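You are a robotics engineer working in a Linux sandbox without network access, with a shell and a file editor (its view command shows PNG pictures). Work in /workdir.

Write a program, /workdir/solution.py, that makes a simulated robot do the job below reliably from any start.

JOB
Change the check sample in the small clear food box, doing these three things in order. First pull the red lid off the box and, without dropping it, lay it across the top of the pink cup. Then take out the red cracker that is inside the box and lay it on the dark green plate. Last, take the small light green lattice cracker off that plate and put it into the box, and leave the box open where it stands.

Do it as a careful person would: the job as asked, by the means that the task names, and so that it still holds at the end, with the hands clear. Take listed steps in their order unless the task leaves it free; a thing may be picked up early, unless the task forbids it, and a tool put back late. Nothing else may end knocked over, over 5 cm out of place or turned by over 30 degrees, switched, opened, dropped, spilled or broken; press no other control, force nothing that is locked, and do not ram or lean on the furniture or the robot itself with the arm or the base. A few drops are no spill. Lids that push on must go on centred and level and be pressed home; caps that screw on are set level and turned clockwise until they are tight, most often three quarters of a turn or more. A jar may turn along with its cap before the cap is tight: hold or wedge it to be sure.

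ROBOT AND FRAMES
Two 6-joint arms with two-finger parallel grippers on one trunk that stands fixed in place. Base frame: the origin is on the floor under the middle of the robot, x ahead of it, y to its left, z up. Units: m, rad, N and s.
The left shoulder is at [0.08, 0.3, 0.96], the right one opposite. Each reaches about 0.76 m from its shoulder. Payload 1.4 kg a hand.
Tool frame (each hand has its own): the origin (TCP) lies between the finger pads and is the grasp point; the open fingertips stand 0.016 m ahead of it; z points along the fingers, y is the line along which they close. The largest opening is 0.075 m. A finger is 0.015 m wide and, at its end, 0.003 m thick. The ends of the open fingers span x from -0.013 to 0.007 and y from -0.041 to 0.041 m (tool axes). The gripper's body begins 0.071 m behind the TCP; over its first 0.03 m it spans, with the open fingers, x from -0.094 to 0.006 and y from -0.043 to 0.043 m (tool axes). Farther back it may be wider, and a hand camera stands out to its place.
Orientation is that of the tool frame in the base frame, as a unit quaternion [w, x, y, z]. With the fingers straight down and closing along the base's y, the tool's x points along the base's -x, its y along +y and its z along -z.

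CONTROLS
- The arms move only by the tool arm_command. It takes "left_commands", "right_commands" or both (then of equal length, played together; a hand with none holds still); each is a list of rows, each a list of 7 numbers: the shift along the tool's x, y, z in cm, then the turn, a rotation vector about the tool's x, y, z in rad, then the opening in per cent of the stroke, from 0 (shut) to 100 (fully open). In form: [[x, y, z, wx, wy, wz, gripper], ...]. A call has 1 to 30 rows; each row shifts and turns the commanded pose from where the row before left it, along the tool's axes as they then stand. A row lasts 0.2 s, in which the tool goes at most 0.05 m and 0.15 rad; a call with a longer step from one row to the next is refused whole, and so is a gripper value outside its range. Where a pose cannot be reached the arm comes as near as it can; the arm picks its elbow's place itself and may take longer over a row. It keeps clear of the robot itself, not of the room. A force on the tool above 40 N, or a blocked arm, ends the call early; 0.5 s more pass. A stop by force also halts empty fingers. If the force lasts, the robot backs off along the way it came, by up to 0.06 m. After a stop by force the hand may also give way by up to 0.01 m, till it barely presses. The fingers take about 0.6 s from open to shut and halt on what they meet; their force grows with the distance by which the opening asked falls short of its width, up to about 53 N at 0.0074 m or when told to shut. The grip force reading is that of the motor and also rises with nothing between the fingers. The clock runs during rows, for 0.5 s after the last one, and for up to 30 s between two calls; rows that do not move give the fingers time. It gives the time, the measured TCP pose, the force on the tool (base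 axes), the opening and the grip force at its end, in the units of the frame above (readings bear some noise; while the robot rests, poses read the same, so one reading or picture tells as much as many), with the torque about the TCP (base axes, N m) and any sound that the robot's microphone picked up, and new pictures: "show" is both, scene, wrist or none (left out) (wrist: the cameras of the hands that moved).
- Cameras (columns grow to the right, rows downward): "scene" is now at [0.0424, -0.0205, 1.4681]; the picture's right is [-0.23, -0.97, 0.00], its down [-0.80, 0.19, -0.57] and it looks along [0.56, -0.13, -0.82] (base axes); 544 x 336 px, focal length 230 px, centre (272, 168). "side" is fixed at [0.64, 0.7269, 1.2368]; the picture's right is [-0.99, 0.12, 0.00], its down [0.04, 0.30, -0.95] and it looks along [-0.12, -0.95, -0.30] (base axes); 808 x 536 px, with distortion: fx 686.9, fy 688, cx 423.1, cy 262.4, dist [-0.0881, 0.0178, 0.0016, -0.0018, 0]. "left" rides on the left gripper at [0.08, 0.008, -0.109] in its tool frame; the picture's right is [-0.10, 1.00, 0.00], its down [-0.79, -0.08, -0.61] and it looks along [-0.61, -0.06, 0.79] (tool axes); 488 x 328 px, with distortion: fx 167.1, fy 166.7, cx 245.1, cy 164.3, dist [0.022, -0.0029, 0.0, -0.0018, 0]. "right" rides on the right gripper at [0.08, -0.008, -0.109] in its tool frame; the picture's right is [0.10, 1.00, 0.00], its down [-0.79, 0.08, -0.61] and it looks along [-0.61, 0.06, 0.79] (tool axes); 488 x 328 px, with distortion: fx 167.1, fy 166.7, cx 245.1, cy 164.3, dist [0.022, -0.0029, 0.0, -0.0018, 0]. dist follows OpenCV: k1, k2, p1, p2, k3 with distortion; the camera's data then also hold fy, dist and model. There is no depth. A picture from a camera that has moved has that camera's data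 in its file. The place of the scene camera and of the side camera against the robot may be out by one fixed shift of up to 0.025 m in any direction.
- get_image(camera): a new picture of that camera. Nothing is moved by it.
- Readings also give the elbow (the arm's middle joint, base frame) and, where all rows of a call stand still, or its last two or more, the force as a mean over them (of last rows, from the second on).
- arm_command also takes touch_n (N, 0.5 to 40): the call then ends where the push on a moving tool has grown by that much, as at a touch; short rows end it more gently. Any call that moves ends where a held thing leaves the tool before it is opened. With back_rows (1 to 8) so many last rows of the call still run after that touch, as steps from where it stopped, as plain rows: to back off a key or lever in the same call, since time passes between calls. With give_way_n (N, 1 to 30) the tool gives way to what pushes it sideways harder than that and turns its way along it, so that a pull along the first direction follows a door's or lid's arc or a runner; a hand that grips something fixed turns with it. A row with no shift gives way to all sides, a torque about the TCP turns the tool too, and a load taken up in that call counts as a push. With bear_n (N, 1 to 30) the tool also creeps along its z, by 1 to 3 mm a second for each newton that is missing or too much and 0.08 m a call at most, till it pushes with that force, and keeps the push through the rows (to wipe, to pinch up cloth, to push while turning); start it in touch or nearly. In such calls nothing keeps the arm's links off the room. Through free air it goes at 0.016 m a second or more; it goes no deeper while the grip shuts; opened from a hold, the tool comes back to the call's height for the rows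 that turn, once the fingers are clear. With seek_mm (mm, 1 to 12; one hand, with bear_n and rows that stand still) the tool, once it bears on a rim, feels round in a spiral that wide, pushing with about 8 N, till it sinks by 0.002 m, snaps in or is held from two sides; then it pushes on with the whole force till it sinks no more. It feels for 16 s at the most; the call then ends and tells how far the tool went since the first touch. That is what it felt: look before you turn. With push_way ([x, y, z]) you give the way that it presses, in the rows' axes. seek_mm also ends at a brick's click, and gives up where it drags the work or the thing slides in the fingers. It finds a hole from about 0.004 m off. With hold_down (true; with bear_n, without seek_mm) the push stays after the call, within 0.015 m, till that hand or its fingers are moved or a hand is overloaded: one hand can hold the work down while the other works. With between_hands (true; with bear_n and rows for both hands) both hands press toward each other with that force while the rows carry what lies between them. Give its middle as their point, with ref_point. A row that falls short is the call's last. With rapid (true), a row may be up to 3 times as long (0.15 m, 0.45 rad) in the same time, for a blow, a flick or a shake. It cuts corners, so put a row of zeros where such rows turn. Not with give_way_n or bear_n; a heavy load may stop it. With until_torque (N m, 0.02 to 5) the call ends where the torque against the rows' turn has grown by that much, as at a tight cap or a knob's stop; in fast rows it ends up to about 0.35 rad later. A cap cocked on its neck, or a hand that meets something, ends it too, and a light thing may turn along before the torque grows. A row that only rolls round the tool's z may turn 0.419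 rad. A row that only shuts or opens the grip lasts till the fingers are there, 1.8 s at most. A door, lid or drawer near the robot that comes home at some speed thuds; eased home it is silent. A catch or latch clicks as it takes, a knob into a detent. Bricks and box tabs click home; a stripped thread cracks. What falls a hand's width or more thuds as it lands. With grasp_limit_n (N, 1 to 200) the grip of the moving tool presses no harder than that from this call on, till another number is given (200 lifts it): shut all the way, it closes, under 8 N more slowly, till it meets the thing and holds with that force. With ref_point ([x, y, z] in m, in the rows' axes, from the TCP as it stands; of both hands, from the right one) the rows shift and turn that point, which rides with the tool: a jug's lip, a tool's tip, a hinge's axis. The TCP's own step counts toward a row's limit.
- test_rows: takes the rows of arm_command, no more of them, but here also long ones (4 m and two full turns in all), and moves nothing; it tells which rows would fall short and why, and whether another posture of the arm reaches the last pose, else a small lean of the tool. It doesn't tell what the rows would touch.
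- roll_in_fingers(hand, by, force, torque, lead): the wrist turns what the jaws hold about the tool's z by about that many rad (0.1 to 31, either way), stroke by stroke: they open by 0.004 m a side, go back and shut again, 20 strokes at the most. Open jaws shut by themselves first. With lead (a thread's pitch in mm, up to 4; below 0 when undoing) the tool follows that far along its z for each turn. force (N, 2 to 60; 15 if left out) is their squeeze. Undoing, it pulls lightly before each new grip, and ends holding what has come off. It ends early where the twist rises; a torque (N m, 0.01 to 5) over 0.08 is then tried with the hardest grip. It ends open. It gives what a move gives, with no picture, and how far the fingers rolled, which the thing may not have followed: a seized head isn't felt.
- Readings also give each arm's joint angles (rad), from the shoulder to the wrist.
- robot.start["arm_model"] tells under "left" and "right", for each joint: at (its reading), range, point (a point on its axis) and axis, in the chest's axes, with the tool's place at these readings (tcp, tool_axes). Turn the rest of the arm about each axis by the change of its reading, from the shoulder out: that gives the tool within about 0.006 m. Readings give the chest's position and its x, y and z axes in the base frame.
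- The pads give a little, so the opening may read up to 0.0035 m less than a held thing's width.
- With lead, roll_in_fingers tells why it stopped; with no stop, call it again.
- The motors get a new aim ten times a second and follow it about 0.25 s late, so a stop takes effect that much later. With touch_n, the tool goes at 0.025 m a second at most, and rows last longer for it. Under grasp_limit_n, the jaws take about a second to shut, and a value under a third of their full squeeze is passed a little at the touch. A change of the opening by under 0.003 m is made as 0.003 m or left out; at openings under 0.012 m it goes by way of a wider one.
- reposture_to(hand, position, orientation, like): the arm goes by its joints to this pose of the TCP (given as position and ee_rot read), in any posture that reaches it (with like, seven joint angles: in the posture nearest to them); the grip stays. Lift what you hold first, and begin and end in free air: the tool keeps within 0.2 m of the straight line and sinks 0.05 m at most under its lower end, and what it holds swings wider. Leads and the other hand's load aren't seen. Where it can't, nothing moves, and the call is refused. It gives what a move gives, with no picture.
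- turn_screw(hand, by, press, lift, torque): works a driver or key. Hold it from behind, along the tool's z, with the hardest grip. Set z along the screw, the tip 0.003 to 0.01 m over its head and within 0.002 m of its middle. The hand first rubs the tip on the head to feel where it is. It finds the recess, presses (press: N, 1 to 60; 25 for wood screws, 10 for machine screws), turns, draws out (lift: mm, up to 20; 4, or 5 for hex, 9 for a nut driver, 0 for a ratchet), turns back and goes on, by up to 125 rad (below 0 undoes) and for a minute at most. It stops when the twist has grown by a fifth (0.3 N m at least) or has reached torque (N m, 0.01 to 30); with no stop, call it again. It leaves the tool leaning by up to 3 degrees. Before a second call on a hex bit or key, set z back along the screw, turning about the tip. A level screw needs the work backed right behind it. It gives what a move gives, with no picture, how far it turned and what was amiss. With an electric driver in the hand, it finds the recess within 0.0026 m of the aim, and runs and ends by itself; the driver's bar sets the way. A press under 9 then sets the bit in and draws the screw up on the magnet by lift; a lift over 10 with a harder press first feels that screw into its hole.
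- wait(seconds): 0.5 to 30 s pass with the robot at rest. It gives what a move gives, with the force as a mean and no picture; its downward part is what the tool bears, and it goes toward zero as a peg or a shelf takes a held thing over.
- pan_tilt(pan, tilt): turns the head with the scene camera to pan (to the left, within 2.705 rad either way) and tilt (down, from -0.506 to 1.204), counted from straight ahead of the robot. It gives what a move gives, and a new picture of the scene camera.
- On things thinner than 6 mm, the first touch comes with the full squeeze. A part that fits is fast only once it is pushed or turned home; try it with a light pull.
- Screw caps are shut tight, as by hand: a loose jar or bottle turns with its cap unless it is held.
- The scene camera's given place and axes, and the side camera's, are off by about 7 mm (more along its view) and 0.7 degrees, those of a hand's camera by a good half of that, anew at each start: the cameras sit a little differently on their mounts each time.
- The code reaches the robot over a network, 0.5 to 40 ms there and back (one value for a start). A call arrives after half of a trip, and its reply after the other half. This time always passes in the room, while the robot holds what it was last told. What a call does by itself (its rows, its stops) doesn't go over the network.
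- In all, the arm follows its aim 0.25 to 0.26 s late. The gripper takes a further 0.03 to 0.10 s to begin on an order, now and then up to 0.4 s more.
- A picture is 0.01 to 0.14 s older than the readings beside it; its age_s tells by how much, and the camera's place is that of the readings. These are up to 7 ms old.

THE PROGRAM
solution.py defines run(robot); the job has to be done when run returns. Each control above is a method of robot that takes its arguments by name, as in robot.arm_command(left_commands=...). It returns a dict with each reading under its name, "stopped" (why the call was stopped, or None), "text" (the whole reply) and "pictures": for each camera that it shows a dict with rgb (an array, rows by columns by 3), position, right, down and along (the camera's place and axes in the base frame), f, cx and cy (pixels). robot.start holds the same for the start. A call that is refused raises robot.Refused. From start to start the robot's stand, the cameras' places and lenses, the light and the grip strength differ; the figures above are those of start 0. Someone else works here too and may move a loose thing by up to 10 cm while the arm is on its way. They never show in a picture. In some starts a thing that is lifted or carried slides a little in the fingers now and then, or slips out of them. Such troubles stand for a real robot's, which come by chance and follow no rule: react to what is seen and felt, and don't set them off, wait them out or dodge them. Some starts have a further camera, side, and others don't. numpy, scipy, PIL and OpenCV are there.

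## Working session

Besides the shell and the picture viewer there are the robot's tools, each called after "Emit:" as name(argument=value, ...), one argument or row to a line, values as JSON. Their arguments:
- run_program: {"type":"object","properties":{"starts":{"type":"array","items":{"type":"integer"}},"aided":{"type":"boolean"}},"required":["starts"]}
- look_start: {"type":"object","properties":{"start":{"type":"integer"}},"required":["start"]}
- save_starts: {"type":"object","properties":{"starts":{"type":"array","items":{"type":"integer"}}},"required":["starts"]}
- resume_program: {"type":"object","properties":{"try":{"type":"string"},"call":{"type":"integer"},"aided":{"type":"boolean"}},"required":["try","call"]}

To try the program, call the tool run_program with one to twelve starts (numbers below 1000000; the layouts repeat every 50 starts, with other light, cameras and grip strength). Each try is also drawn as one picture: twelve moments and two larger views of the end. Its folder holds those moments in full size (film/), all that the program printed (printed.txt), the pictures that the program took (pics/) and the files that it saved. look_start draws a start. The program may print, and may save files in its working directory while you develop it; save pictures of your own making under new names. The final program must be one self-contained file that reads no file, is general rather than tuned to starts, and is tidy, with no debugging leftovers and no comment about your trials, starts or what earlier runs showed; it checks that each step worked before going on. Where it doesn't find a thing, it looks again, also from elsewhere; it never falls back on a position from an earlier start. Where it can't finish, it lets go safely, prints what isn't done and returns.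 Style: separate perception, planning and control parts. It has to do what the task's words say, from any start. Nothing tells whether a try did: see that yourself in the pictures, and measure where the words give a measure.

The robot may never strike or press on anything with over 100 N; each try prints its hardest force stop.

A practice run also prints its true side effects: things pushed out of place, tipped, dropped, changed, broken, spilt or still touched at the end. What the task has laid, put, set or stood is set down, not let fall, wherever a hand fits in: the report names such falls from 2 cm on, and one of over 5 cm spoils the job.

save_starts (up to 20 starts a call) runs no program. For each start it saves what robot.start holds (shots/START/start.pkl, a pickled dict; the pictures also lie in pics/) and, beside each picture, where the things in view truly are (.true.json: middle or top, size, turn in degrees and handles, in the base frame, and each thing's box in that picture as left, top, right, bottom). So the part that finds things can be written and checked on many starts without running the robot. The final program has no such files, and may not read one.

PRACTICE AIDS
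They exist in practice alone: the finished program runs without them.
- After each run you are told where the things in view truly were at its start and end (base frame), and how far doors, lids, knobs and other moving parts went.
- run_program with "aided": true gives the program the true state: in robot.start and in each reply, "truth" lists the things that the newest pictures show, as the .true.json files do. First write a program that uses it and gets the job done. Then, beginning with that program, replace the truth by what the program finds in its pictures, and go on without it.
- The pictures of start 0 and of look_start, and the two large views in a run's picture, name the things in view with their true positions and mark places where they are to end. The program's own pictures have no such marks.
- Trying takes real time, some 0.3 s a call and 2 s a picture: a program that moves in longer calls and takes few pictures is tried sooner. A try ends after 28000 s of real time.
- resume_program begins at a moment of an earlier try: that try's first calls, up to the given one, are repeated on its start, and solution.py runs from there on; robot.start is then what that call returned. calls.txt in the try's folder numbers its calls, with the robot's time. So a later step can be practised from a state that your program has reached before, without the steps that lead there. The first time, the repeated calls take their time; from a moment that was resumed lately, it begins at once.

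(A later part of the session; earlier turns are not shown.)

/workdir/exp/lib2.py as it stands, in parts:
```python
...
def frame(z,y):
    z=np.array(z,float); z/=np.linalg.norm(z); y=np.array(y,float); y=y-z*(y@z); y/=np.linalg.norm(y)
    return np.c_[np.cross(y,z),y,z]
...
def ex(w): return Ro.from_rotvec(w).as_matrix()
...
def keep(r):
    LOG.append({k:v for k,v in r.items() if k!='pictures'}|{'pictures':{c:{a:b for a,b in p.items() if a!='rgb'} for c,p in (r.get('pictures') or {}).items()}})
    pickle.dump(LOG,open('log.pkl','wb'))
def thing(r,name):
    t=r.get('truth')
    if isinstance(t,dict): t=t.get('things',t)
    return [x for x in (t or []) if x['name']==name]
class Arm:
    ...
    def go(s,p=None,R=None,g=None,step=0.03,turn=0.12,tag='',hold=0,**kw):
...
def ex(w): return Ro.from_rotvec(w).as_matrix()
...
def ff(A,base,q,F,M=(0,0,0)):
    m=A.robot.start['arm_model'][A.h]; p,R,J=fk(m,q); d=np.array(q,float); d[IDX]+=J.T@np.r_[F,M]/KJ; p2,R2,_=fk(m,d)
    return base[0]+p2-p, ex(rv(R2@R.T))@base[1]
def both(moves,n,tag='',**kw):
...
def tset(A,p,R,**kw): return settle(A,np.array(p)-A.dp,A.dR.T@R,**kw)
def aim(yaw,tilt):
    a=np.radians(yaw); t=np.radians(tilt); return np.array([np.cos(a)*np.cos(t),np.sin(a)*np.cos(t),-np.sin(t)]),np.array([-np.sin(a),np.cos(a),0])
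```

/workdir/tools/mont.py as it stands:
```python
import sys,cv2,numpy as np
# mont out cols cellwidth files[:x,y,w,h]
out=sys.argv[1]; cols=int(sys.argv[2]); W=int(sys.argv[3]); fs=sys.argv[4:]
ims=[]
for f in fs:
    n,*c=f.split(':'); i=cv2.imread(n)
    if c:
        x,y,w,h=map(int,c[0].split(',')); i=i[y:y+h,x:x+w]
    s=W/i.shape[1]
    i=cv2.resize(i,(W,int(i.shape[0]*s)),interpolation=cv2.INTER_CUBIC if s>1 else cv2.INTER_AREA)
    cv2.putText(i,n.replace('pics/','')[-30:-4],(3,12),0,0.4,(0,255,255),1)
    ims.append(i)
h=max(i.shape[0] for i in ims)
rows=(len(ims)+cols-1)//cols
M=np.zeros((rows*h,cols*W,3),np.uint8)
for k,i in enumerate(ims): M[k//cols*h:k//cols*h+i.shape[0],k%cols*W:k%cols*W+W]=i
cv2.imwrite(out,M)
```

View /workdir/view/a.png

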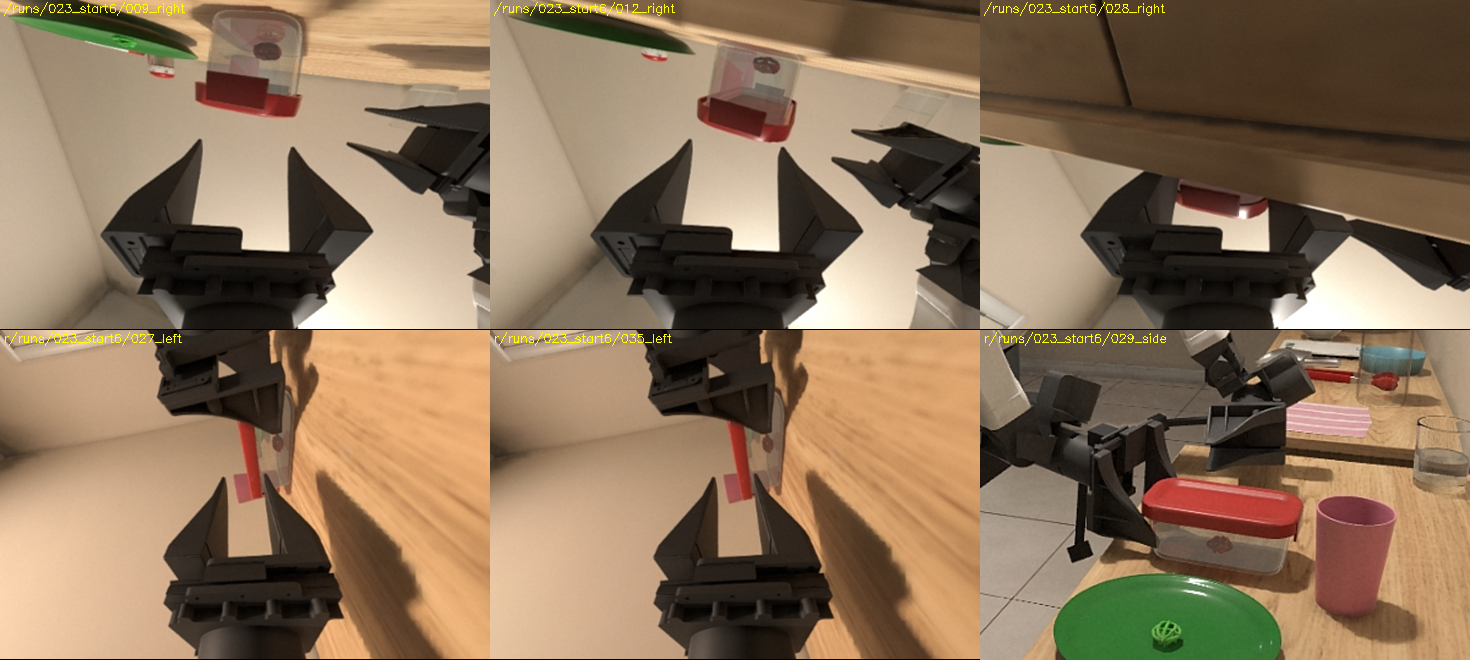

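```bash
cd /workdir && ls && cat mk.sh && cat exp/lib2.py && cat exp/e19.py && cat exp/e17.py
```

```text
exp
mk.sh
pics
runs
shots
solution.py
start0
tools
view
#!/bin/sh
cat /workdir/exp/lib2.py /workdir/exp/$1.py > /workdir/solution.py
import numpy as np, cv2, pickle
from scipy.spatial.transform import Rotation as Ro
np.set_printoptions(precision=4,suppress=True,linewidth=200)
def frame(z,y):
    z=np.array(z,float); z/=np.linalg.norm(z); y=np.array(y,float); y=y-z*(y@z); y/=np.linalg.norm(y)
    return np.c_[np.cross(y,z),y,z]
def qR(q): return Ro.from_quat([q[1],q[2],q[3],q[0]]).as_matrix()
def rv(R): return Ro.from_matrix(R).as_rotvec()
def ex(w): return Ro.from_rotvec(w).as_matrix()
LOG=[]
def keep(r):
    LOG.append({k:v for k,v in r.items() if k!='pictures'}|{'pictures':{c:{a:b for a,b in p.items() if a!='rgb'} for c,p in (r.get('pictures') or {}).items()}})
    pickle.dump(LOG,open('log.pkl','wb'))
def thing(r,name):
    t=r.get('truth')
    if isinstance(t,dict): t=t.get('things',t)
    return [x for x in (t or []) if x['name']==name]
class Arm:
    def __init__(s,robot,h):
        s.robot=robot; s.h=h; s.take(robot.start); s.cp=s.p.copy(); s.cR=s.R.copy(); s.dp=np.zeros(3); s.dR=np.eye(3); s.g=min(100,s.w/0.075*100)
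    def take(s,r):
        h=s.h; s.r=r
        s.p=np.array(r[h+'_position']); s.R=qR(r[h+'_ee_rot']); s.F=np.array(r[h+'_contact_force']); s.w=r[h+'_width']; s.q=np.array(r[h+'_joint angles']); s.gf=r[h+'_gripper_force']
    def rows(s,p,R,g,step,turn,n=None):
        d=p-s.cp; w=rv(s.cR.T@R)
        n=n or max(1,int(np.ceil(max(np.linalg.norm(d)/step,np.linalg.norm(w)/turn)-1e-9)))
        out=[]; Q=s.cR.copy()
        for k in range(n):
            out.append([*(Q.T@d/n*100),*(w/n),g]); Q=Q@ex(w/n)
        return [[float(v) for v in r] for r in out]
    def go(s,p=None,R=None,g=None,step=0.03,turn=0.12,tag='',hold=0,**kw):
        p=s.cp if p is None else np.array(p,float); R=s.cR if R is None else R
        if g is not None: s.g=g
        rows=s.rows(p,R,s.g,step,turn)+[[0,0,0,0,0,0,s.g]]*hold
        while rows:
            k2=dict(kw)
            if len(rows)>30: k2.pop('show',None)
            r=s.robot.arm_command(**{s.h+'_commands':rows[:30]},**k2); rows=rows[30:]
            s.take(r); keep(r)
            if r['stopped']: break
        s.cp=p.copy(); s.cR=R.copy()
        print(f"[{len(LOG)}] {s.h} {tag} t={r['time_s']} cmd {p} got {s.p} d(mm) {np.round((s.p-p)*1e3,1)} rot {np.round(np.degrees(rv(s.R@R.T)),1)} F {s.F} w {s.w} gf {s.gf} stop {r['stopped']}")
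        note(r)
        if r['stopped'] or 'out of reach' in r['text']: s.cp=s.p.copy(); s.cR=s.R.copy()
        return r
def show(r,*names):
    for n in names:
        for t in thing(r,n): print('     ',n,t['centre'],'yaw',t.get('yaw'),'tilt',t.get('tilt'),t.get('foot_top_z'))
def settle(A,p,R=None,n=2,**kw):
    p=np.array(p,float); R=A.cR if R is None else R
    r=A.go(p,R,**{k:v for k,v in kw.items() if k!='show'})
    for k in range(n):
        r=A.go(A.cp+(p-A.p),ex(rv(R@A.R.T))@A.cR,tag='fix',**({'show':kw['show']} if k==n-1 and 'show' in kw else {}))
    return r
def peek(robot,cam='right'):
    r=robot.get_image(camera=cam); keep(r); show(r,'lid','food box'); return r
import numpy as np, cv2, json
from scipy.spatial.transform import Rotation as Ro
from scipy.optimize import least_squares
from scipy.ndimage import map_coordinates
def ex(w): return Ro.from_rotvec(w).as_matrix()
def load(f):
    c=json.load(open(f[:-4]+'.json')); c={k:(np.array(v) if isinstance(v,list) else v) for k,v in c.items()}
    c['rgb']=cv2.imread(f)[:,:,::-1].copy(); return c
class View:
    def __init__(s,c):
        s.c=c; s.rgb=c['rgb'].astype(np.float32); s.t=np.array(c['position'],float)
        u,_,v=np.linalg.svd(np.c_[c['right'],c['down'],c['along']]); s.R=u@v
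        s.f=np.array([c['f'],c.get('fy',c['f'])]); s.c0=np.array([c['cx'],c['cy']])-0.5; s.dist=np.array(c.get('dist',np.zeros(5)),float)
        sm=cv2.GaussianBlur(s.rgb,(0,0),0.7)+4
        a=np.log(sm[...,0]/sm[...,1]); b=np.log(sm[...,2]/sm[...,1]); s.val=sm.max(2)
        t=a+0.8*b; ok=(abs(t)<0.3)&(s.val>40)&(s.val<240)
        t=t-np.median(t[ok]); s.t_=t; s.b=b
        s.mask={'red':(t>0.5)&(a-1.8*b>0.85),'pink':(t>0.28)&(a-1.8*b<0.8),'green':(t<-0.55)}
    def pix(s,Pc):
        z=np.maximum(Pc[:,2],1e-3); x=Pc[:,0]/z; y=Pc[:,1]/z; k1,k2,p1,p2,_=s.dist; r=np.minimum(x*x+y*y,5); k=1+k1*r+k2*r*r
        return np.c_[x*k+2*p1*x*y+p2*(r+2*x*x),y*k+p1*(r+2*y*y)+2*p2*x*y]*s.f+s.c0
def rrect(L,W,r,z,n=3):
    P=[]
    for k,(sx,sy) in enumerate([(1,1),(-1,1),(-1,-1),(1,-1)]):
        for a in np.linspace(0,np.pi/2,n+1)+k*np.pi/2: P.append([sx*(L/2-r)+r*np.cos(a),sy*(W/2-r)+r*np.sin(a),z])
    return np.array(P)
def lid_parts(p):
    L,W,H,r,c,fw,ft,fz0,fz1=p
    body=np.vstack([rrect(L,W,r,-H/2),rrect(L,W,r,H/2-c),rrect(L-2*c,W-2*c,r-c,H/2)])
    fl=[np.array([[s*x,y,z] for x in (L/2-0.0005,L/2+ft) for y in (-fw/2,fw/2) for z in (fz0,fz1)]) for s in (1,-1)]
    return [body]+fl
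def ring(r,z,n=32):
    a=np.arange(n)*2*np.pi/n; return np.c_[r*np.cos(a),r*np.sin(a),np.full(n,z)]
def outline(v,parts,gap=4):
    """parts in camera axes -> (part,i,j,f), pixel, normal"""
    hulls=[]
    for P in parts:
        z=np.maximum(P[:,2],1e-3); n=(P[:,:2]/z[:,None]*100).astype(np.float32); h=cv2.convexHull(n,returnPoints=False).ravel(); hulls.append((h,n[h]))
    out=[]; off=0
    for k,P in enumerate(parts):
        h=hulls[k][0]; px=v.pix(P); carry=gap/2
        for i,j in zip(h,np.roll(h,-1)):
            if min(P[i,2],P[j,2])<0.02: continue
            ln=np.linalg.norm(px[j]-px[i]); 
            while carry<ln:
                f=carry/ln; f=f*P[i,2]/(f*P[i,2]+(1-f)*P[j,2]); carry+=gap
                Q=P[i]*(1-f)+P[j]*f; n=(float(Q[0]/Q[2]*100),float(Q[1]/Q[2]*100))
                if all(m==k or cv2.pointPolygonTest(hulls[m][1],n,True)<-100/v.f[0] for m in range(len(parts))): out.append((off+i,off+j,f))
            carry-=ln
        off+=len(P)
    if not out: return None
    o=np.array(out); i,j,f=o[:,0].astype(int),o[:,1].astype(int),o[:,2:]
    A=np.vstack(parts); Q=A[i]*(1-f)+A[j]*f; px=v.pix(Q); d=v.pix(Q+1e-3*(A[j]-A[i]))-px; d/=np.linalg.norm(d,axis=1)[:,None]
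    return i,j,f,px,np.c_[d[:,1],-d[:,0]]
def edges(v,colour,px,nrm,reach):
    s=np.arange(-reach-3,reach+3.1,0.5); X=px[:,None,:]+s[None,:,None]*nrm[:,None,:]; H,W=v.val.shape
    inside=(X[...,0]>1)&(X[...,0]<W-2)&(X[...,1]>1)&(X[...,1]<H-2)
    co=[X[...,1],X[...,0]]
    m=map_coordinates(v.mask[colour].astype(np.float32),co,order=1)>0.5
    rgb=np.stack([map_coordinates(v.rgb[...,k],co,order=1) for k in range(3)],-1)
    res=np.full(len(px),np.nan)
    for n in range(len(px)):
        ks=[k for k in np.flatnonzero(m[n,:-1]&~m[n,1:]) if 5<=k<len(s)-7 and m[n,k-3:k+1].all() and not m[n,k+1:k+6].any() and inside[n,k-5] and inside[n,k+6]]
        if not ks: continue
        k=min(ks,key=lambda k:abs(s[k])); a=rgb[n,k-5:k-2].mean(0); b=rgb[n,k+4:k+7].mean(0)
        if b.max()<62 and b.max()-b.min()<22: continue
        t=(rgb[n,k-4:k+6]-b)@(a-b)/((a-b)@(a-b)+1e-6)
        res[n]=s[k-4]-0.25+0.5*np.clip(t,0,1).sum()
    return res
def draw(v,px,res,nrm,sc=3):
    im=cv2.resize(v.rgb[...,::-1].astype(np.uint8),None,fx=sc,fy=sc,interpolation=cv2.INTER_CUBIC)
    for p,r,n in zip(px,res,nrm):
        cv2.circle(im,tuple(int(x) for x in (p+.5)*sc),1,(255,255,0) if np.isfinite(r) else (255,0,0),-1)
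    return im
LID=lid_parts([0.165,0.097,0.016,0.025,0.001,0.054,0.002,-0.018,0.005])
CUP=[np.vstack([ring(.0363,.1),ring(.028,.002)])]
PLATE=[np.vstack([ring(.0997,.02,48),ring(.05,0)])]
def fit(v,objs,e=None,reaches=(25,15,8,4,3)):
    e=np.zeros(6) if e is None else e
    cam=lambda e,P:(P-v.t-e[:3])@(ex(e[3:])@v.R)
    for reach in reaches:
        obs=[]; dr=[]
        for col,parts in objs:
            o=outline(v,[cam(e,P) for P in parts],3)
            if o is None: continue
            i,j,f,px,n=o; r=edges(v,col,px,n,reach); ok=np.isfinite(r); A=np.vstack(parts)
            obs.append(((A[i]*(1-f)+A[j]*f)[ok],(px+r[:,None]*n)[ok],n[ok])); dr.append((px,r,n))
        P,q,n=[np.vstack(a) for a in zip(*obs)]
        F=lambda e:np.r_[((v.pix(cam(e,P))-q)*n).sum(1),e/[.012,.012,.012,.06,.06,.06]*.5]
        e=least_squares(F,e,loss='cauchy',f_scale=max(0.5,reach/6),x_scale=0.01).x
    return e,np.median(abs(F(e)[:-6])),len(P),[np.concatenate(a) for a in zip(*dr)]
def scene(lid,yaw=0,b0=None):
    b0=np.array(lid[:2] if b0 is None else b0)
    return [('red',[P@ex([0,0,np.radians(yaw)]).T+[lid[0],lid[1],0.8595] for P in LID]),('pink',[CUP[0]+[*(b0+[.16,-.08]),.8]]),('green',[PLATE[0]+[*(b0+[.01,-.21]),.8]])]

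IDX=[0,1,3,4,5,6]; KJ=np.array([80,80,80,10,10,10.])
def fk(m,q):
    R=np.eye(3); t=np.zeros(3); A=[];P=[]
    for k in IDX:
        a=np.array(m['axis'][k]); a=a/np.linalg.norm(a); p=np.array(m['point'][k]); A.append(R@a); P.append(R@p+t)
        Q=ex(a*(q[k]-m['at'][k])); t=t+R@(p-Q@p); R=R@Q
    p=R@np.array(m['tcp'])+t; A=np.array(A)
    return p+[0,0,.96],R@np.array(m['tool_axes']).T,np.vstack([np.cross(A,p-np.array(P)).T,A.T])
def ff(A,base,q,F,M=(0,0,0)):
    m=A.robot.start['arm_model'][A.h]; p,R,J=fk(m,q); d=np.array(q,float); d[IDX]+=J.T@np.r_[F,M]/KJ; p2,R2,_=fk(m,d)
    return base[0]+p2-p, ex(rv(R2@R.T))@base[1]
def both(moves,n,tag='',**kw):
    c={}
    for A,p,R,g in moves:
        A.g=A.g if g is None else g; c[A.h+'_commands']=A.rows(p,R,A.g,1,1,n)
    r=moves[0][0].robot.arm_command(**c,**kw); keep(r)
    for A,p,R,g in moves:
        A.take(r); A.cp,A.cR=(A.p.copy(),A.R.copy()) if r['stopped'] else (p.copy(),R.copy())
        print(f"[{len(LOG)}] {A.h} {tag} t={r['time_s']} cmd {p} got {A.p} F {A.F} w {A.w} gf {A.gf} stop {r['stopped']}")
    note(r); return r
def note(r):
    for l in r['text'].split('\n'):
        if any(k in l for k in ('reach','ound','stopp','hear')): print('   !',l[:200])
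B0=None
def calib(A):
    """true = (dp, dR) applied to the read pose"""
    global B0
    r=A.robot.get_image(camera=A.h); keep(r); t=thing(r,'lid')[0]
    v=View(r['pictures'][A.h]); e,m,n,d=fit(v,scene(t['centre'],t['yaw'],B0))
    dR=ex(e[3:]); dp=e[:3]+dR@(A.p-v.t)-(A.p-v.t)
    print('    calib',A.h,np.round(dp*1e3,1),np.round(np.degrees(e[3:]),1),round(m,2),n); A.dp=dp; A.dR=dR
def tset(A,p,R,**kw): return settle(A,np.array(p)-A.dp,A.dR.T@R,**kw)
def aim(yaw,tilt):
    a=np.radians(yaw); t=np.radians(tilt); return np.array([np.cos(a)*np.cos(t),np.sin(a)*np.cos(t),-np.sin(t)]),np.array([-np.sin(a),np.cos(a),0])
def lidpose(robot,cam='left'):
    r=robot.get_image(camera=cam); keep(r)
    for t in thing(r,'lid'): print('    lid',t['centre'],t['yaw'],t['tilt'],t['foot_top_z'])
def run(robot):
    global B0
    L=Arm(robot,'left'); Rr=Arm(robot,'right')
    b=np.array(thing(robot.start,'lid')[0]['centre']); B0=b[:2].copy(); b[2]=0.8
    S=frame((0.1,-1,-.07),(0,0,-1))
    L.go(b+[-0.01,0.2,0.11],frame((0,-1,-1),(0,0,-1)),g=45)
    settle(L,b+[-0.02,0.13,0.08],S,n=1); calib(L)
    Rr.go([0.32,-0.15,0.95],frame(*aim(0,50)))
    beta=20; s=0.009
    Bp=np.array([-0.073+s,-0.014-s,0]); Ap=np.array([Bp[0]+(0.052+s)*np.tan(np.radians(beta)),0.038,0])
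    z,y=aim(-beta,4); O=frame(z,y); h=aim(-beta,0)[0]
    p=b+(Ap+Bp)/2-0.016*z+[0,0,0.0085]
    settle(Rr,p-0.045*h+[0,0,0.10],frame(*aim(-beta,10)),n=1); calib(Rr); print(Rr.q)
    tset(Rr,p-0.04*h+[0,0,0.075],O,n=1); calib(Rr); print(Rr.q)
    tset(Rr,p-0.04*h+[0,0,0.004],O,n=1); lidpose(robot); print(Rr.q)
    Rr.go(Rr.cp-[0,0,0.007]); lidpose(robot)
    for k in range(4):
        Rr.go(Rr.cp+0.01*h,step=0.005); lidpose(robot)
    print(Rr.q); lidpose(robot,'right'); lidpose(robot,'side')
    for n in (10,25,200):
        Rr.go(g=0,hold=2,grasp_limit_n=n); lidpose(robot)
        if Rr.w<0.045: break
def lidpose(robot,cam='left'):
    r=robot.get_image(camera=cam); keep(r)
    for n in ('lid','food box'):
        for t in thing(r,n): print('    ',n[-3:],t['centre'],t['yaw'],t['tilt'],t['foot_top_z'])
def run(robot):
    L=Arm(robot,'left'); Rr=Arm(robot,'right'); Rr.g=0
    L.dp=np.array([-11,-3,-5.5])*1e-3; L.dR=ex(np.radians([1.1,-3.8,3.5]))
    b=np.array([.502,.035,.8]); S=frame((0.1,-1,-.03),(0,0,-1))
    tset(L,b+[-0.03,0.075,0.0605],S,n=2); lidpose(robot)
    tset(L,b+[-0.03,0.056,0.0605],S,n=2,step=0.005); lidpose(robot); lidpose(robot,'side')
    L.go(g=0,hold=3,grasp_limit_n=10); lidpose(robot)
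    L.go(g=0,hold=3,grasp_limit_n=200); lidpose(robot); print('   R w',L.r['right_width'])
    bl=(L.cp.copy(),L.cR.copy()); br=(Rr.cp.copy(),Rr.cR.copy()); ql=L.q.copy(); qr=np.array(L.r['right_joint angles'])
    for V in (0,4,8,12,16,20,24,28):
        r=both([(L,*ff(L,bl,ql,[0,0,V]),0),(Rr,*ff(Rr,br,qr,[0,0,-V-4]),0)],5,tag=f'V={V}'); lidpose(robot)
        if r['stopped'] or L.p[2]>0.9: break
    lidpose(robot,'side')
```

```bash
cd /workdir && cat runs/023_start6/calls.txt | head -40 && cat tools/pr.sh tools/last.sh && cat runs/023_start6/printed.txt | head -40 | cut -c1-260
```

```text
1 1.9 s arm_command
2 4.1 s arm_command
3 4.8 s arm_command
4 4.8 s get_image
5 6.8 s arm_command
6 9.1 s arm_command
7 9.8 s arm_command
8 9.8 s get_image
9 10.8 s arm_command
10 11.5 s arm_command
11 11.5 s get_image
12 12.5 s arm_command
13 13.2 s arm_command
14 13.2 s get_image
15 13.9 s arm_command
16 13.9 s get_image
17 14.8 s arm_command
18 14.8 s get_image
19 15.8 s arm_command
20 15.8 s get_image
21 16.7 s arm_command
22 16.7 s get_image
23 17.6 s arm_command
24 17.6 s get_image
25 17.6 s get_image
26 17.6 s get_image
27 18.9 s arm_command
28 18.9 s get_image
29 20.1 s arm_command
30 20.1 s get_image
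31 21.2 s arm_command
32 21.2 s get_image
#!/bin/sh
R=$(/workdir/tools/last.sh); grep -E "^\[|^   |^=|ound" $R/printed.txt | grep -v "food box" | cut -c1-220
#!/bin/sh
ls -d /workdir/runs/* | tail -1
[1] left  t=1.9 cmd [0.49 0.23 0.91] got [0.489  0.2302 0.9121] d(mm) [-1.   0.2  2.1] rot [ 0.5 -0.3 -0. ] F [-1.3 -0.7  0.5] w 0.0335 gf 0.0 stop None
[2] left  t=4.1 cmd [0.48 0.16 0.88] got [0.48   0.1608 0.8731] d(mm) [ 0.   0.8 -6.9] rot [0.5 0.5 0.4] F [ 2.9  1.8 -0.2] w 0.0335 gf 0.0 stop None
[3] left fix t=4.8 cmd [0.48   0.1592 0.8869] got [0.4803 0.1601 0.8801] d(mm) [ 0.3  0.9 -6.8] rot [0.7 1.  0.7] F [ 5.3  2.9 -3.2] w 0.0335 gf 0.0 stop None
    calib left [-5.7  2.6 -7.7] [ 2.  -3.7  1. ] 0.18 113
[5] right  t=6.8 cmd [ 0.32 -0.15  0.95] got [ 0.3202 -0.1502  0.9499] d(mm) [ 0.2 -0.2 -0.1] rot [-0.2  0.5 -0.2] F [3.8 1.9 1.9] w 0.075 gf 0.1 stop None
[6] right  t=9.1 cmd [0.3898 0.0583 0.9096] got [0.3888 0.0547 0.9098] d(mm) [-1.  -3.6  0.2] rot [-0.4  1.  -0.1] F [-0.9 -4.4  2.1] w 0.075 gf 0.2 stop None
[7] right fix t=9.8 cmd [0.3908 0.062  0.9094] got [0.3919 0.0602 0.9114] d(mm) [ 1.1 -1.8  2. ] rot [ 0.6  0.4 -0.3] F [-1.4 -6.9  1.6] w 0.075 gf 0.0 stop None
    calib right [  6.9 -10.  -10. ] [-2.1  3.   1.1] 0.35 171
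[1.15  0.724 0.    1.524 0.496 2.955 1.189]
[9] right  t=10.8 cmd [0.3876 0.0667 0.8946] got [0.3905 0.0686 0.9015] d(mm) [2.9 1.9 6.9] rot [ 1.5  0.2 -0.1] F [0.3 1.9 2. ] w 0.075 gf 0.0 stop None
[10] right fix t=11.5 cmd [0.3847 0.0647 0.8877] got [0.3882 0.0657 0.8948] d(mm) [3.5 1.  7.1] rot [1.7 0.6 0.3] F [-0.7  1.8  2. ] w 0.075 gf 0.1 stop None
    calib right [-13.6  10.  -27.7] [-8.6  2.4  1.4] 0.25 83
[1.18  0.771 0.    1.651 0.065 3.089 0.97 ]
[12] right  t=12.5 cmd [0.4081 0.0466 0.8413] got [0.4067 0.0462 0.8447] d(mm) [-1.4 -0.4  3.4] rot [0.1 0.3 0.4] F [-3.  -1.7  3.3] w 0.075 gf 0.0 stop None
[13] right fix t=13.2 cmd [0.4096 0.047  0.8379] got [0.4099 0.0501 0.8435] d(mm) [0.3 3.1 5.6] rot [0.8 0.4 0.7] F [-1.  -4.5  1.4] w 0.075 gf 0.0 stop None
    lid [0.501, 0.03, 0.859] 0.0 0 [0.851, 0.868]
[ 1.115  0.846  0.     1.785 -0.339  3.011  0.887]
[15] right  t=13.9 cmd [0.4096 0.047  0.8309] got [0.4085 0.0484 0.8336] d(mm) [-1.1  1.4  2.7] rot [0.4 0.6 0.4] F [-1.3 -3.5  2.1] w 0.075 gf 0.1 stop None
    lid [0.501, 0.03, 0.859] 0.0 0 [0.851, 0.868]
[17] right  t=14.8 cmd [0.419  0.0436 0.8309] got [0.4182 0.0457 0.836 ] d(mm) [-0.8  2.1  5.1] rot [0.7 0.3 0.2] F [-2.3 -0.8  2. ] w 0.075 gf 0.0 stop None
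    lid [0.502, 0.03, 0.859] 0.0 0 [0.851, 0.868]
[19] right  t=15.8 cmd [0.4284 0.0402 0.8309] got [0.4265 0.0424 0.8343] d(mm) [-1.9  2.2  3.4] rot [0.5 0.5 0.4] F [-1.5 -1.7  2.1] w 0.075 gf 0.0 stop None
    lid [0.507, 0.026, 0.859] -1.0 0 [0.851, 0.868]
[21] right  t=16.7 cmd [0.4378 0.0368 0.8309] got [0.4356 0.037  0.833 ] d(mm) [-2.2  0.2  2.1] rot [0.2 0.8 0.4] F [-3.3 -3.1  1.6] w 0.075 gf 0.0 stop None
    lid [0.514, 0.021, 0.859] -2.0 0 [0.851, 0.868]
[23] right  t=17.6 cmd [0.4472 0.0333 0.8309] got [0.4455 0.0343 0.8321] d(mm) [-1.7  1.   1.2] rot [0.1 0.8 0.5] F [-2.2 -2.8  2.4] w 0.075 gf 0.1 stop None
    lid [0.522, 0.017, 0.859] -3.0 0 [0.851, 0.868]
[ 1.03   0.908  0.     1.812 -0.686  2.939  0.607]
    lid [0.522, 0.017, 0.859] -3.0 0 [0.851, 0.868]
    lid [0.522, 0.017, 0.859] -3.0 0 [0.851, 0.868]
[27] right  t=18.9 cmd [0.4472 0.0333 0.8309] got [0.446  0.0351 0.8322] d(mm) [-1.2  1.8  1.3] rot [0.  0.8 0.4] F [-1.8 -3.   2. ] w 0.0709 gf 11.1 stop None
    lid [0.523, 0.018, 0.86] -3.0 0 [0.851, 0.868]
[29] right  t=20.1 cmd [0.4472 0.0333 0.8309] got [0.4462 0.0353 0.8325] d(mm) [-1.   2.   1.6] rot [0.2 0.8 0.4] F [-2.  -0.2  0.5] w 0.0706 gf 20.8 stop None
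    lid [0.523, 0.017, 0.86] -3.0 0 [0.851, 0.868]
[31] right  t=21.2 cmd [0.4472 0.0333 0.8309] got [0.4462 0.035  0.8327] d(mm) [-1.   1.7  1.8] rot [0.  0.8 0.4] F [-2.3 -0.3  1.7] w 0.0702 gf 54.2 stop None
    lid [0.523, 0.018, 0.86] -3.0 0 [0.851, 0.868]
```

```bash
cd /workdir && sed -i 's/A.take(r); A.cp,A.cR=(A.p.copy(),A.R.copy()) if r\[.stopped.\] else/A.take(r); A.cp,A.cR=(A.p.copy(),A.R.copy()) if (r["stopped"] or "out of reach" in r["text"]) else/' exp/lib2.py && cat > exp/e20.py <<'EOF'
def lidpose(robot,cam='left'):
    r=robot.get_image(camera=cam); keep(r)
    for n in ('lid',):
        for t in thing(r,n): print('    ',n[-3:],t['centre'],t['yaw'],t['tilt'],t['foot_top_z'])
    t=thing(r,'lid'); return np.array(t[0]['centre']) if t else None
def run(robot):
    L=Arm(robot,'left'); Rr=Arm(robot,'right')
    L.dp=np.array([-5.7,2.6,-7.7])*1e-3; L.dR=ex(np.radians([2,-3.7,1]))
    Rr.dp=np.array([6.9,-10,-10])*1e-3; Rr.dR=ex(np.radians([-2.1,3,1.1]))
    L.cp=np.array([0.48,0.1592,0.8869]); L.cR=ex(np.radians([-.7,-1,-.7]))@L.R
    Rr.cp=np.array([0.3908,0.062,0.9094]); Rr.cR=ex(np.radians([-.6,-.4,.3]))@Rr.R
    b=np.array([.501,.03,.8])
    beta=20; s=0.009
    Bp=np.array([-0.073+s,-0.014-s,0]); Ap=np.array([Bp[0]+(0.052+s)*np.tan(np.radians(beta)),0.038,0])
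    z,y=aim(-beta,5); O=frame(z,y); h=aim(-beta,0)[0]
    p=b+(Ap+Bp)/2-0.016*z+[0,0,0.0085]
    tset(Rr,p-0.04*h+[0,0,0.04],O,n=0)
    tset(Rr,p-0.04*h+[0,0,0.004],O,n=1); lidpose(robot); print(Rr.q)
    Rr.go(Rr.cp-[0,0,0.007]); lidpose(robot)
    for k in range(4):
        Rr.go(Rr.cp+0.01*h,step=0.005); lidpose(robot)
    print(Rr.q); lidpose(robot,'right'); lidpose(robot,'side')
    for n in (10,25,200):
        Rr.go(g=0,hold=2,grasp_limit_n=n); c=lidpose(robot)
        if Rr.w<0.045: return
    b[:2]=c[:2]; S=frame((0.1,-1,-.05),(0,0,-1))
    tset(L,b+[-0.035,0.085,0.0605],S,n=2); lidpose(robot)
    tset(L,b+[-0.035,0.056,0.0605],S,n=2,step=0.005); lidpose(robot); lidpose(robot,'side')
    L.go(g=0,hold=3,grasp_limit_n=10); lidpose(robot)
    L.go(g=0,hold=3,grasp_limit_n=200); lidpose(robot); print('   R w',L.r['right_width'])
    bl=(L.cp.copy(),L.cR.copy()); br=(Rr.cp.copy(),Rr.cR.copy()); ql=L.q.copy(); qr=np.array(L.r['right_joint angles'])
    for V in (0,4,8,12,16,20,24,28,32):
        r=both([(L,*ff(L,bl,ql,[0,0,V]),0),(Rr,*ff(Rr,br,qr,[0,0,-V-4]),0)],5,tag=f'V={V}'); lidpose(robot)
        if r['stopped'] or L.p[2]>0.9: break
    lidpose(robot,'side')
EOF
./mk.sh e20
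```

```text
(no output)
```

Emit:
resume_program(
  try="runs/023_start6",
  call=8,
  aided=true,
)

```text
start 6: the program ran to its end; ended at 21 s after 20 calls; force stops 0; side effects: food box is still touched; picture: runs/024_start6/film.png
truly, at the start (base frame, m): food box middle [0.5, 0.03, 0.83], turned 0.0 degrees; cracker middle [0.5, 0.03, 0.812], turned -90.0 degrees; side plate middle [0.51, -0.18, 0.81], turned -90.0 degrees; cracker middle [0.51, -0.18, 0.814], turned -90.0 degrees; marker pen middle [0.63, -0.351, 0.808], turned -90.0 degrees; lid middle [0.5, 0.03, 0.859], turned 0.0 degrees; marker cap middle [0.682, -0.351, 0.809], turned -90.0 degrees; top right chest drawer middle [0.554, -0.194, 0.644], slid to 0.0 (shut 0.0, open 0.343); top left chest drawer middle [0.554, 0.194, 0.644], slid to 0.0 (shut 0.0, open 0.343); dial middle [0.71, -0.3, 0.848], turned to 0.0 degrees (shut 0.0, open 355.0); kitchen timer middle [0.71, -0.3, 0.817], turned -90.0 degrees; plastic cup middle [0.66, -0.05, 0.85], turned -90.0 degrees; tumbler middle [0.78, 0.33, 0.846], turned -90.0 degrees; dish cloth middle [0.582, 0.638, 0.801], its own corners [[0.478, 0.747, 0.801], [0.472, 0.54, 0.801], [0.681, 0.533, 0.801], [0.686, 0.74, 0.802]], 100% lying open
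truly, at the end (base frame, m): food box middle [0.523, 0.034, 0.83], turned 4.0 degrees; cracker middle [0.522, 0.034, 0.812], turned -87.0 degrees; side plate middle [0.51, -0.18, 0.81], turned -90.0 degrees; cracker middle [0.51, -0.18, 0.814], turned -90.0 degrees; lid middle [0.523, 0.034, 0.859], turned 4.0 degrees; top left chest drawer middle [0.554, 0.194, 0.644], slid to 0.0 (shut 0.0, open 0.343); plastic cup middle [0.66, -0.05, 0.85], turned -90.0 degrees; top right chest drawer middle [0.554, -0.194, 0.644], slid to 0.0 (shut 0.0, open 0.343); tumbler middle [0.78, 0.33, 0.846], turned -90.0 degrees; middle left chest drawer middle [0.554, 0.194, 0.419], slid to 0.0 (shut 0.0, open 0.343); marker pen middle [0.63, -0.351, 0.808], turned -90.0 degrees; kitchen timer middle [0.71, -0.3, 0.817], turned -90.0 degrees; dial middle [0.71, -0.3, 0.848], turned to 0.0 degrees (shut 0.0, open 355.0)
truly, parts that move: top right chest drawer slides from 0 (shut) to 343 (open) mm: 0 at the start, 0 to 0 on the way, 0 at the end; top left chest drawer slides from 0 (shut) to 343 (open) mm: 0 at the start, 0 to 0 on the way, 0 at the end; dial turns from 0 (shut) to 355 (open) degrees: 0 at the start, 0 to 0 on the way, 0 at the end; middle left chest drawer slides from 0 (shut) to 343 (open) mm: 0 at the start, 0 to 0 on the way, 0 at the end
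[1] right  t=10.7 cmd [0.3886 0.0666 0.8599] got [0.3912 0.0692 0.866 ] d(mm) [2.6 2.6 6.1] rot [ 1.5 -0.1  0.1] F [-1.   1.8  2.8] w 0.075 gf 0.0 stop None
[2] right  t=11.6 cmd [0.3886 0.0666 0.8239] got [0.39   0.0668 0.8266] d(mm) [1.4 0.2 2.7] rot [0.9 0.2 0.1] F [-1.7 -0.7  3.2] w 0.075 gf 0.0 stop None
[3] right fix t=12.3 cmd [0.3873 0.0665 0.8212] got [0.39   0.0675 0.8254] d(mm) [2.7 1.  4.2] rot [1.2 0.2 0.2] F [0.2 0.  1.2] w 0.075 gf 0.1 stop None
     lid [0.5, 0.03, 0.859] 0.0 0 [0.851, 0.868]
[1.176 0.956 0.    1.593 0.075 3.081 1.11 ]
[5] right  t=13.3 cmd [0.3873 0.0665 0.8142] got [0.3882 0.0647 0.8177] d(mm) [ 0.9 -1.8  3.5] rot [-0.4  0.4 -0. ] F [-0.4 -5.2  1.8] w 0.075 gf 0.1 stop None
     lid [0.5, 0.03, 0.859] 0.0 0 [0.851, 0.868]
[7] right  t=14.4 cmd [0.3967 0.063  0.8142] got [0.3966 0.0677 0.8277] d(mm) [-0.1  4.7 13.5] rot [ 1.4 -0.7 -0.1] F [-1.2 -1.2  2.4] w 0.075 gf 0.0 stop None
     lid [0.5, 0.03, 0.859] 0.0 0 [0.851, 0.868]
[9] right  t=15.4 cmd [0.4061 0.0596 0.8142] got [0.4052 0.0615 0.8213] d(mm) [-0.9  1.9  7.1] rot [ 0.6 -0.4 -0.2] F [-1.1 -3.5  2.6] w 0.075 gf 0.0 stop None
     lid [0.5, 0.03, 0.859] 0.0 0 [0.851, 0.868]
[11] right  t=16.3 cmd [0.4155 0.0562 0.8142] got [0.4132 0.0561 0.819 ] d(mm) [-2.3 -0.1  4.8] rot [-0.1 -0.1 -0.2] F [-2.5 -7.4  4.9] w 0.075 gf 0.0 stop None
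     lid [0.5, 0.03, 0.859] 0.0 0 [0.851, 0.868]
[13] right  t=17.2 cmd [0.4249 0.0528 0.8142] got [0.4225 0.053  0.8188] d(mm) [-2.4  0.2  4.6] rot [ 0.4 -0.3 -0.2] F [-2.8 -3.   2.5] w 0.075 gf 0.0 stop None
     lid [0.503, 0.031, 0.859] 0.0 0 [0.851, 0.868]
[ 1.101  1.009  0.     1.745 -0.812  3.033  0.417]
     lid [0.503, 0.031, 0.859] 0.0 0 [0.851, 0.868]
     lid [0.503, 0.031, 0.859] 0.0 0 [0.851, 0.868]
[17] right  t=19.1 cmd [0.4249 0.0528 0.8142] got [0.4236 0.0541 0.817 ] d(mm) [-1.3  1.3  2.8] rot [ 0.4 -0.3 -0.2] F [-0.4  1.6  1. ] w 0.0598 gf 6.6 stop None
     lid [0.511, 0.037, 0.86] 3.0 1 [0.851, 0.87]
[19] right  t=21.1 cmd [0.4249 0.0528 0.8142] got [0.4236 0.0545 0.8165] d(mm) [-1.3  1.7  2.3] rot [ 0.3 -0.2  0. ] F [-0.1  0.5  0.8] w 0.0198 gf 0.1 stop stopped in row 2 (right hand): the held thing left the tool; the commanded pose is now the measured one
   ! stopped in row 2 (right hand): the held thing left the tool; the commanded pose is now the measured one
     lid [0.523, 0.034, 0.859] 4.0 0 [0.851, 0.868]
```

```bash
cd /workdir && ls runs/024_start6/pics | tr '\n' ' '
```

```text
010_right.json 010_right.png 015_left.json 015_left.png 017_left.json 017_left.png 019_left.json 019_left.png 021_left.json 021_left.png 023_left.json 023_left.png 025_left.json 025_left.png 026_right.json 026_right.png 027_side.json 027_side.png 030_left.json 030_left.png 032_left.json 032_left.png 
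```

```bash
cd /workdir && R=runs/024_start6/pics; python3 tools/mont.py view/a.png 2 800 $R/025_left.png:100,60,300,200 $R/026_right.png:100,40,300,200 $R/027_side.png:380,300,330,220 $R/030_left.png:100,60,300,200
```

```text
(no output)
```

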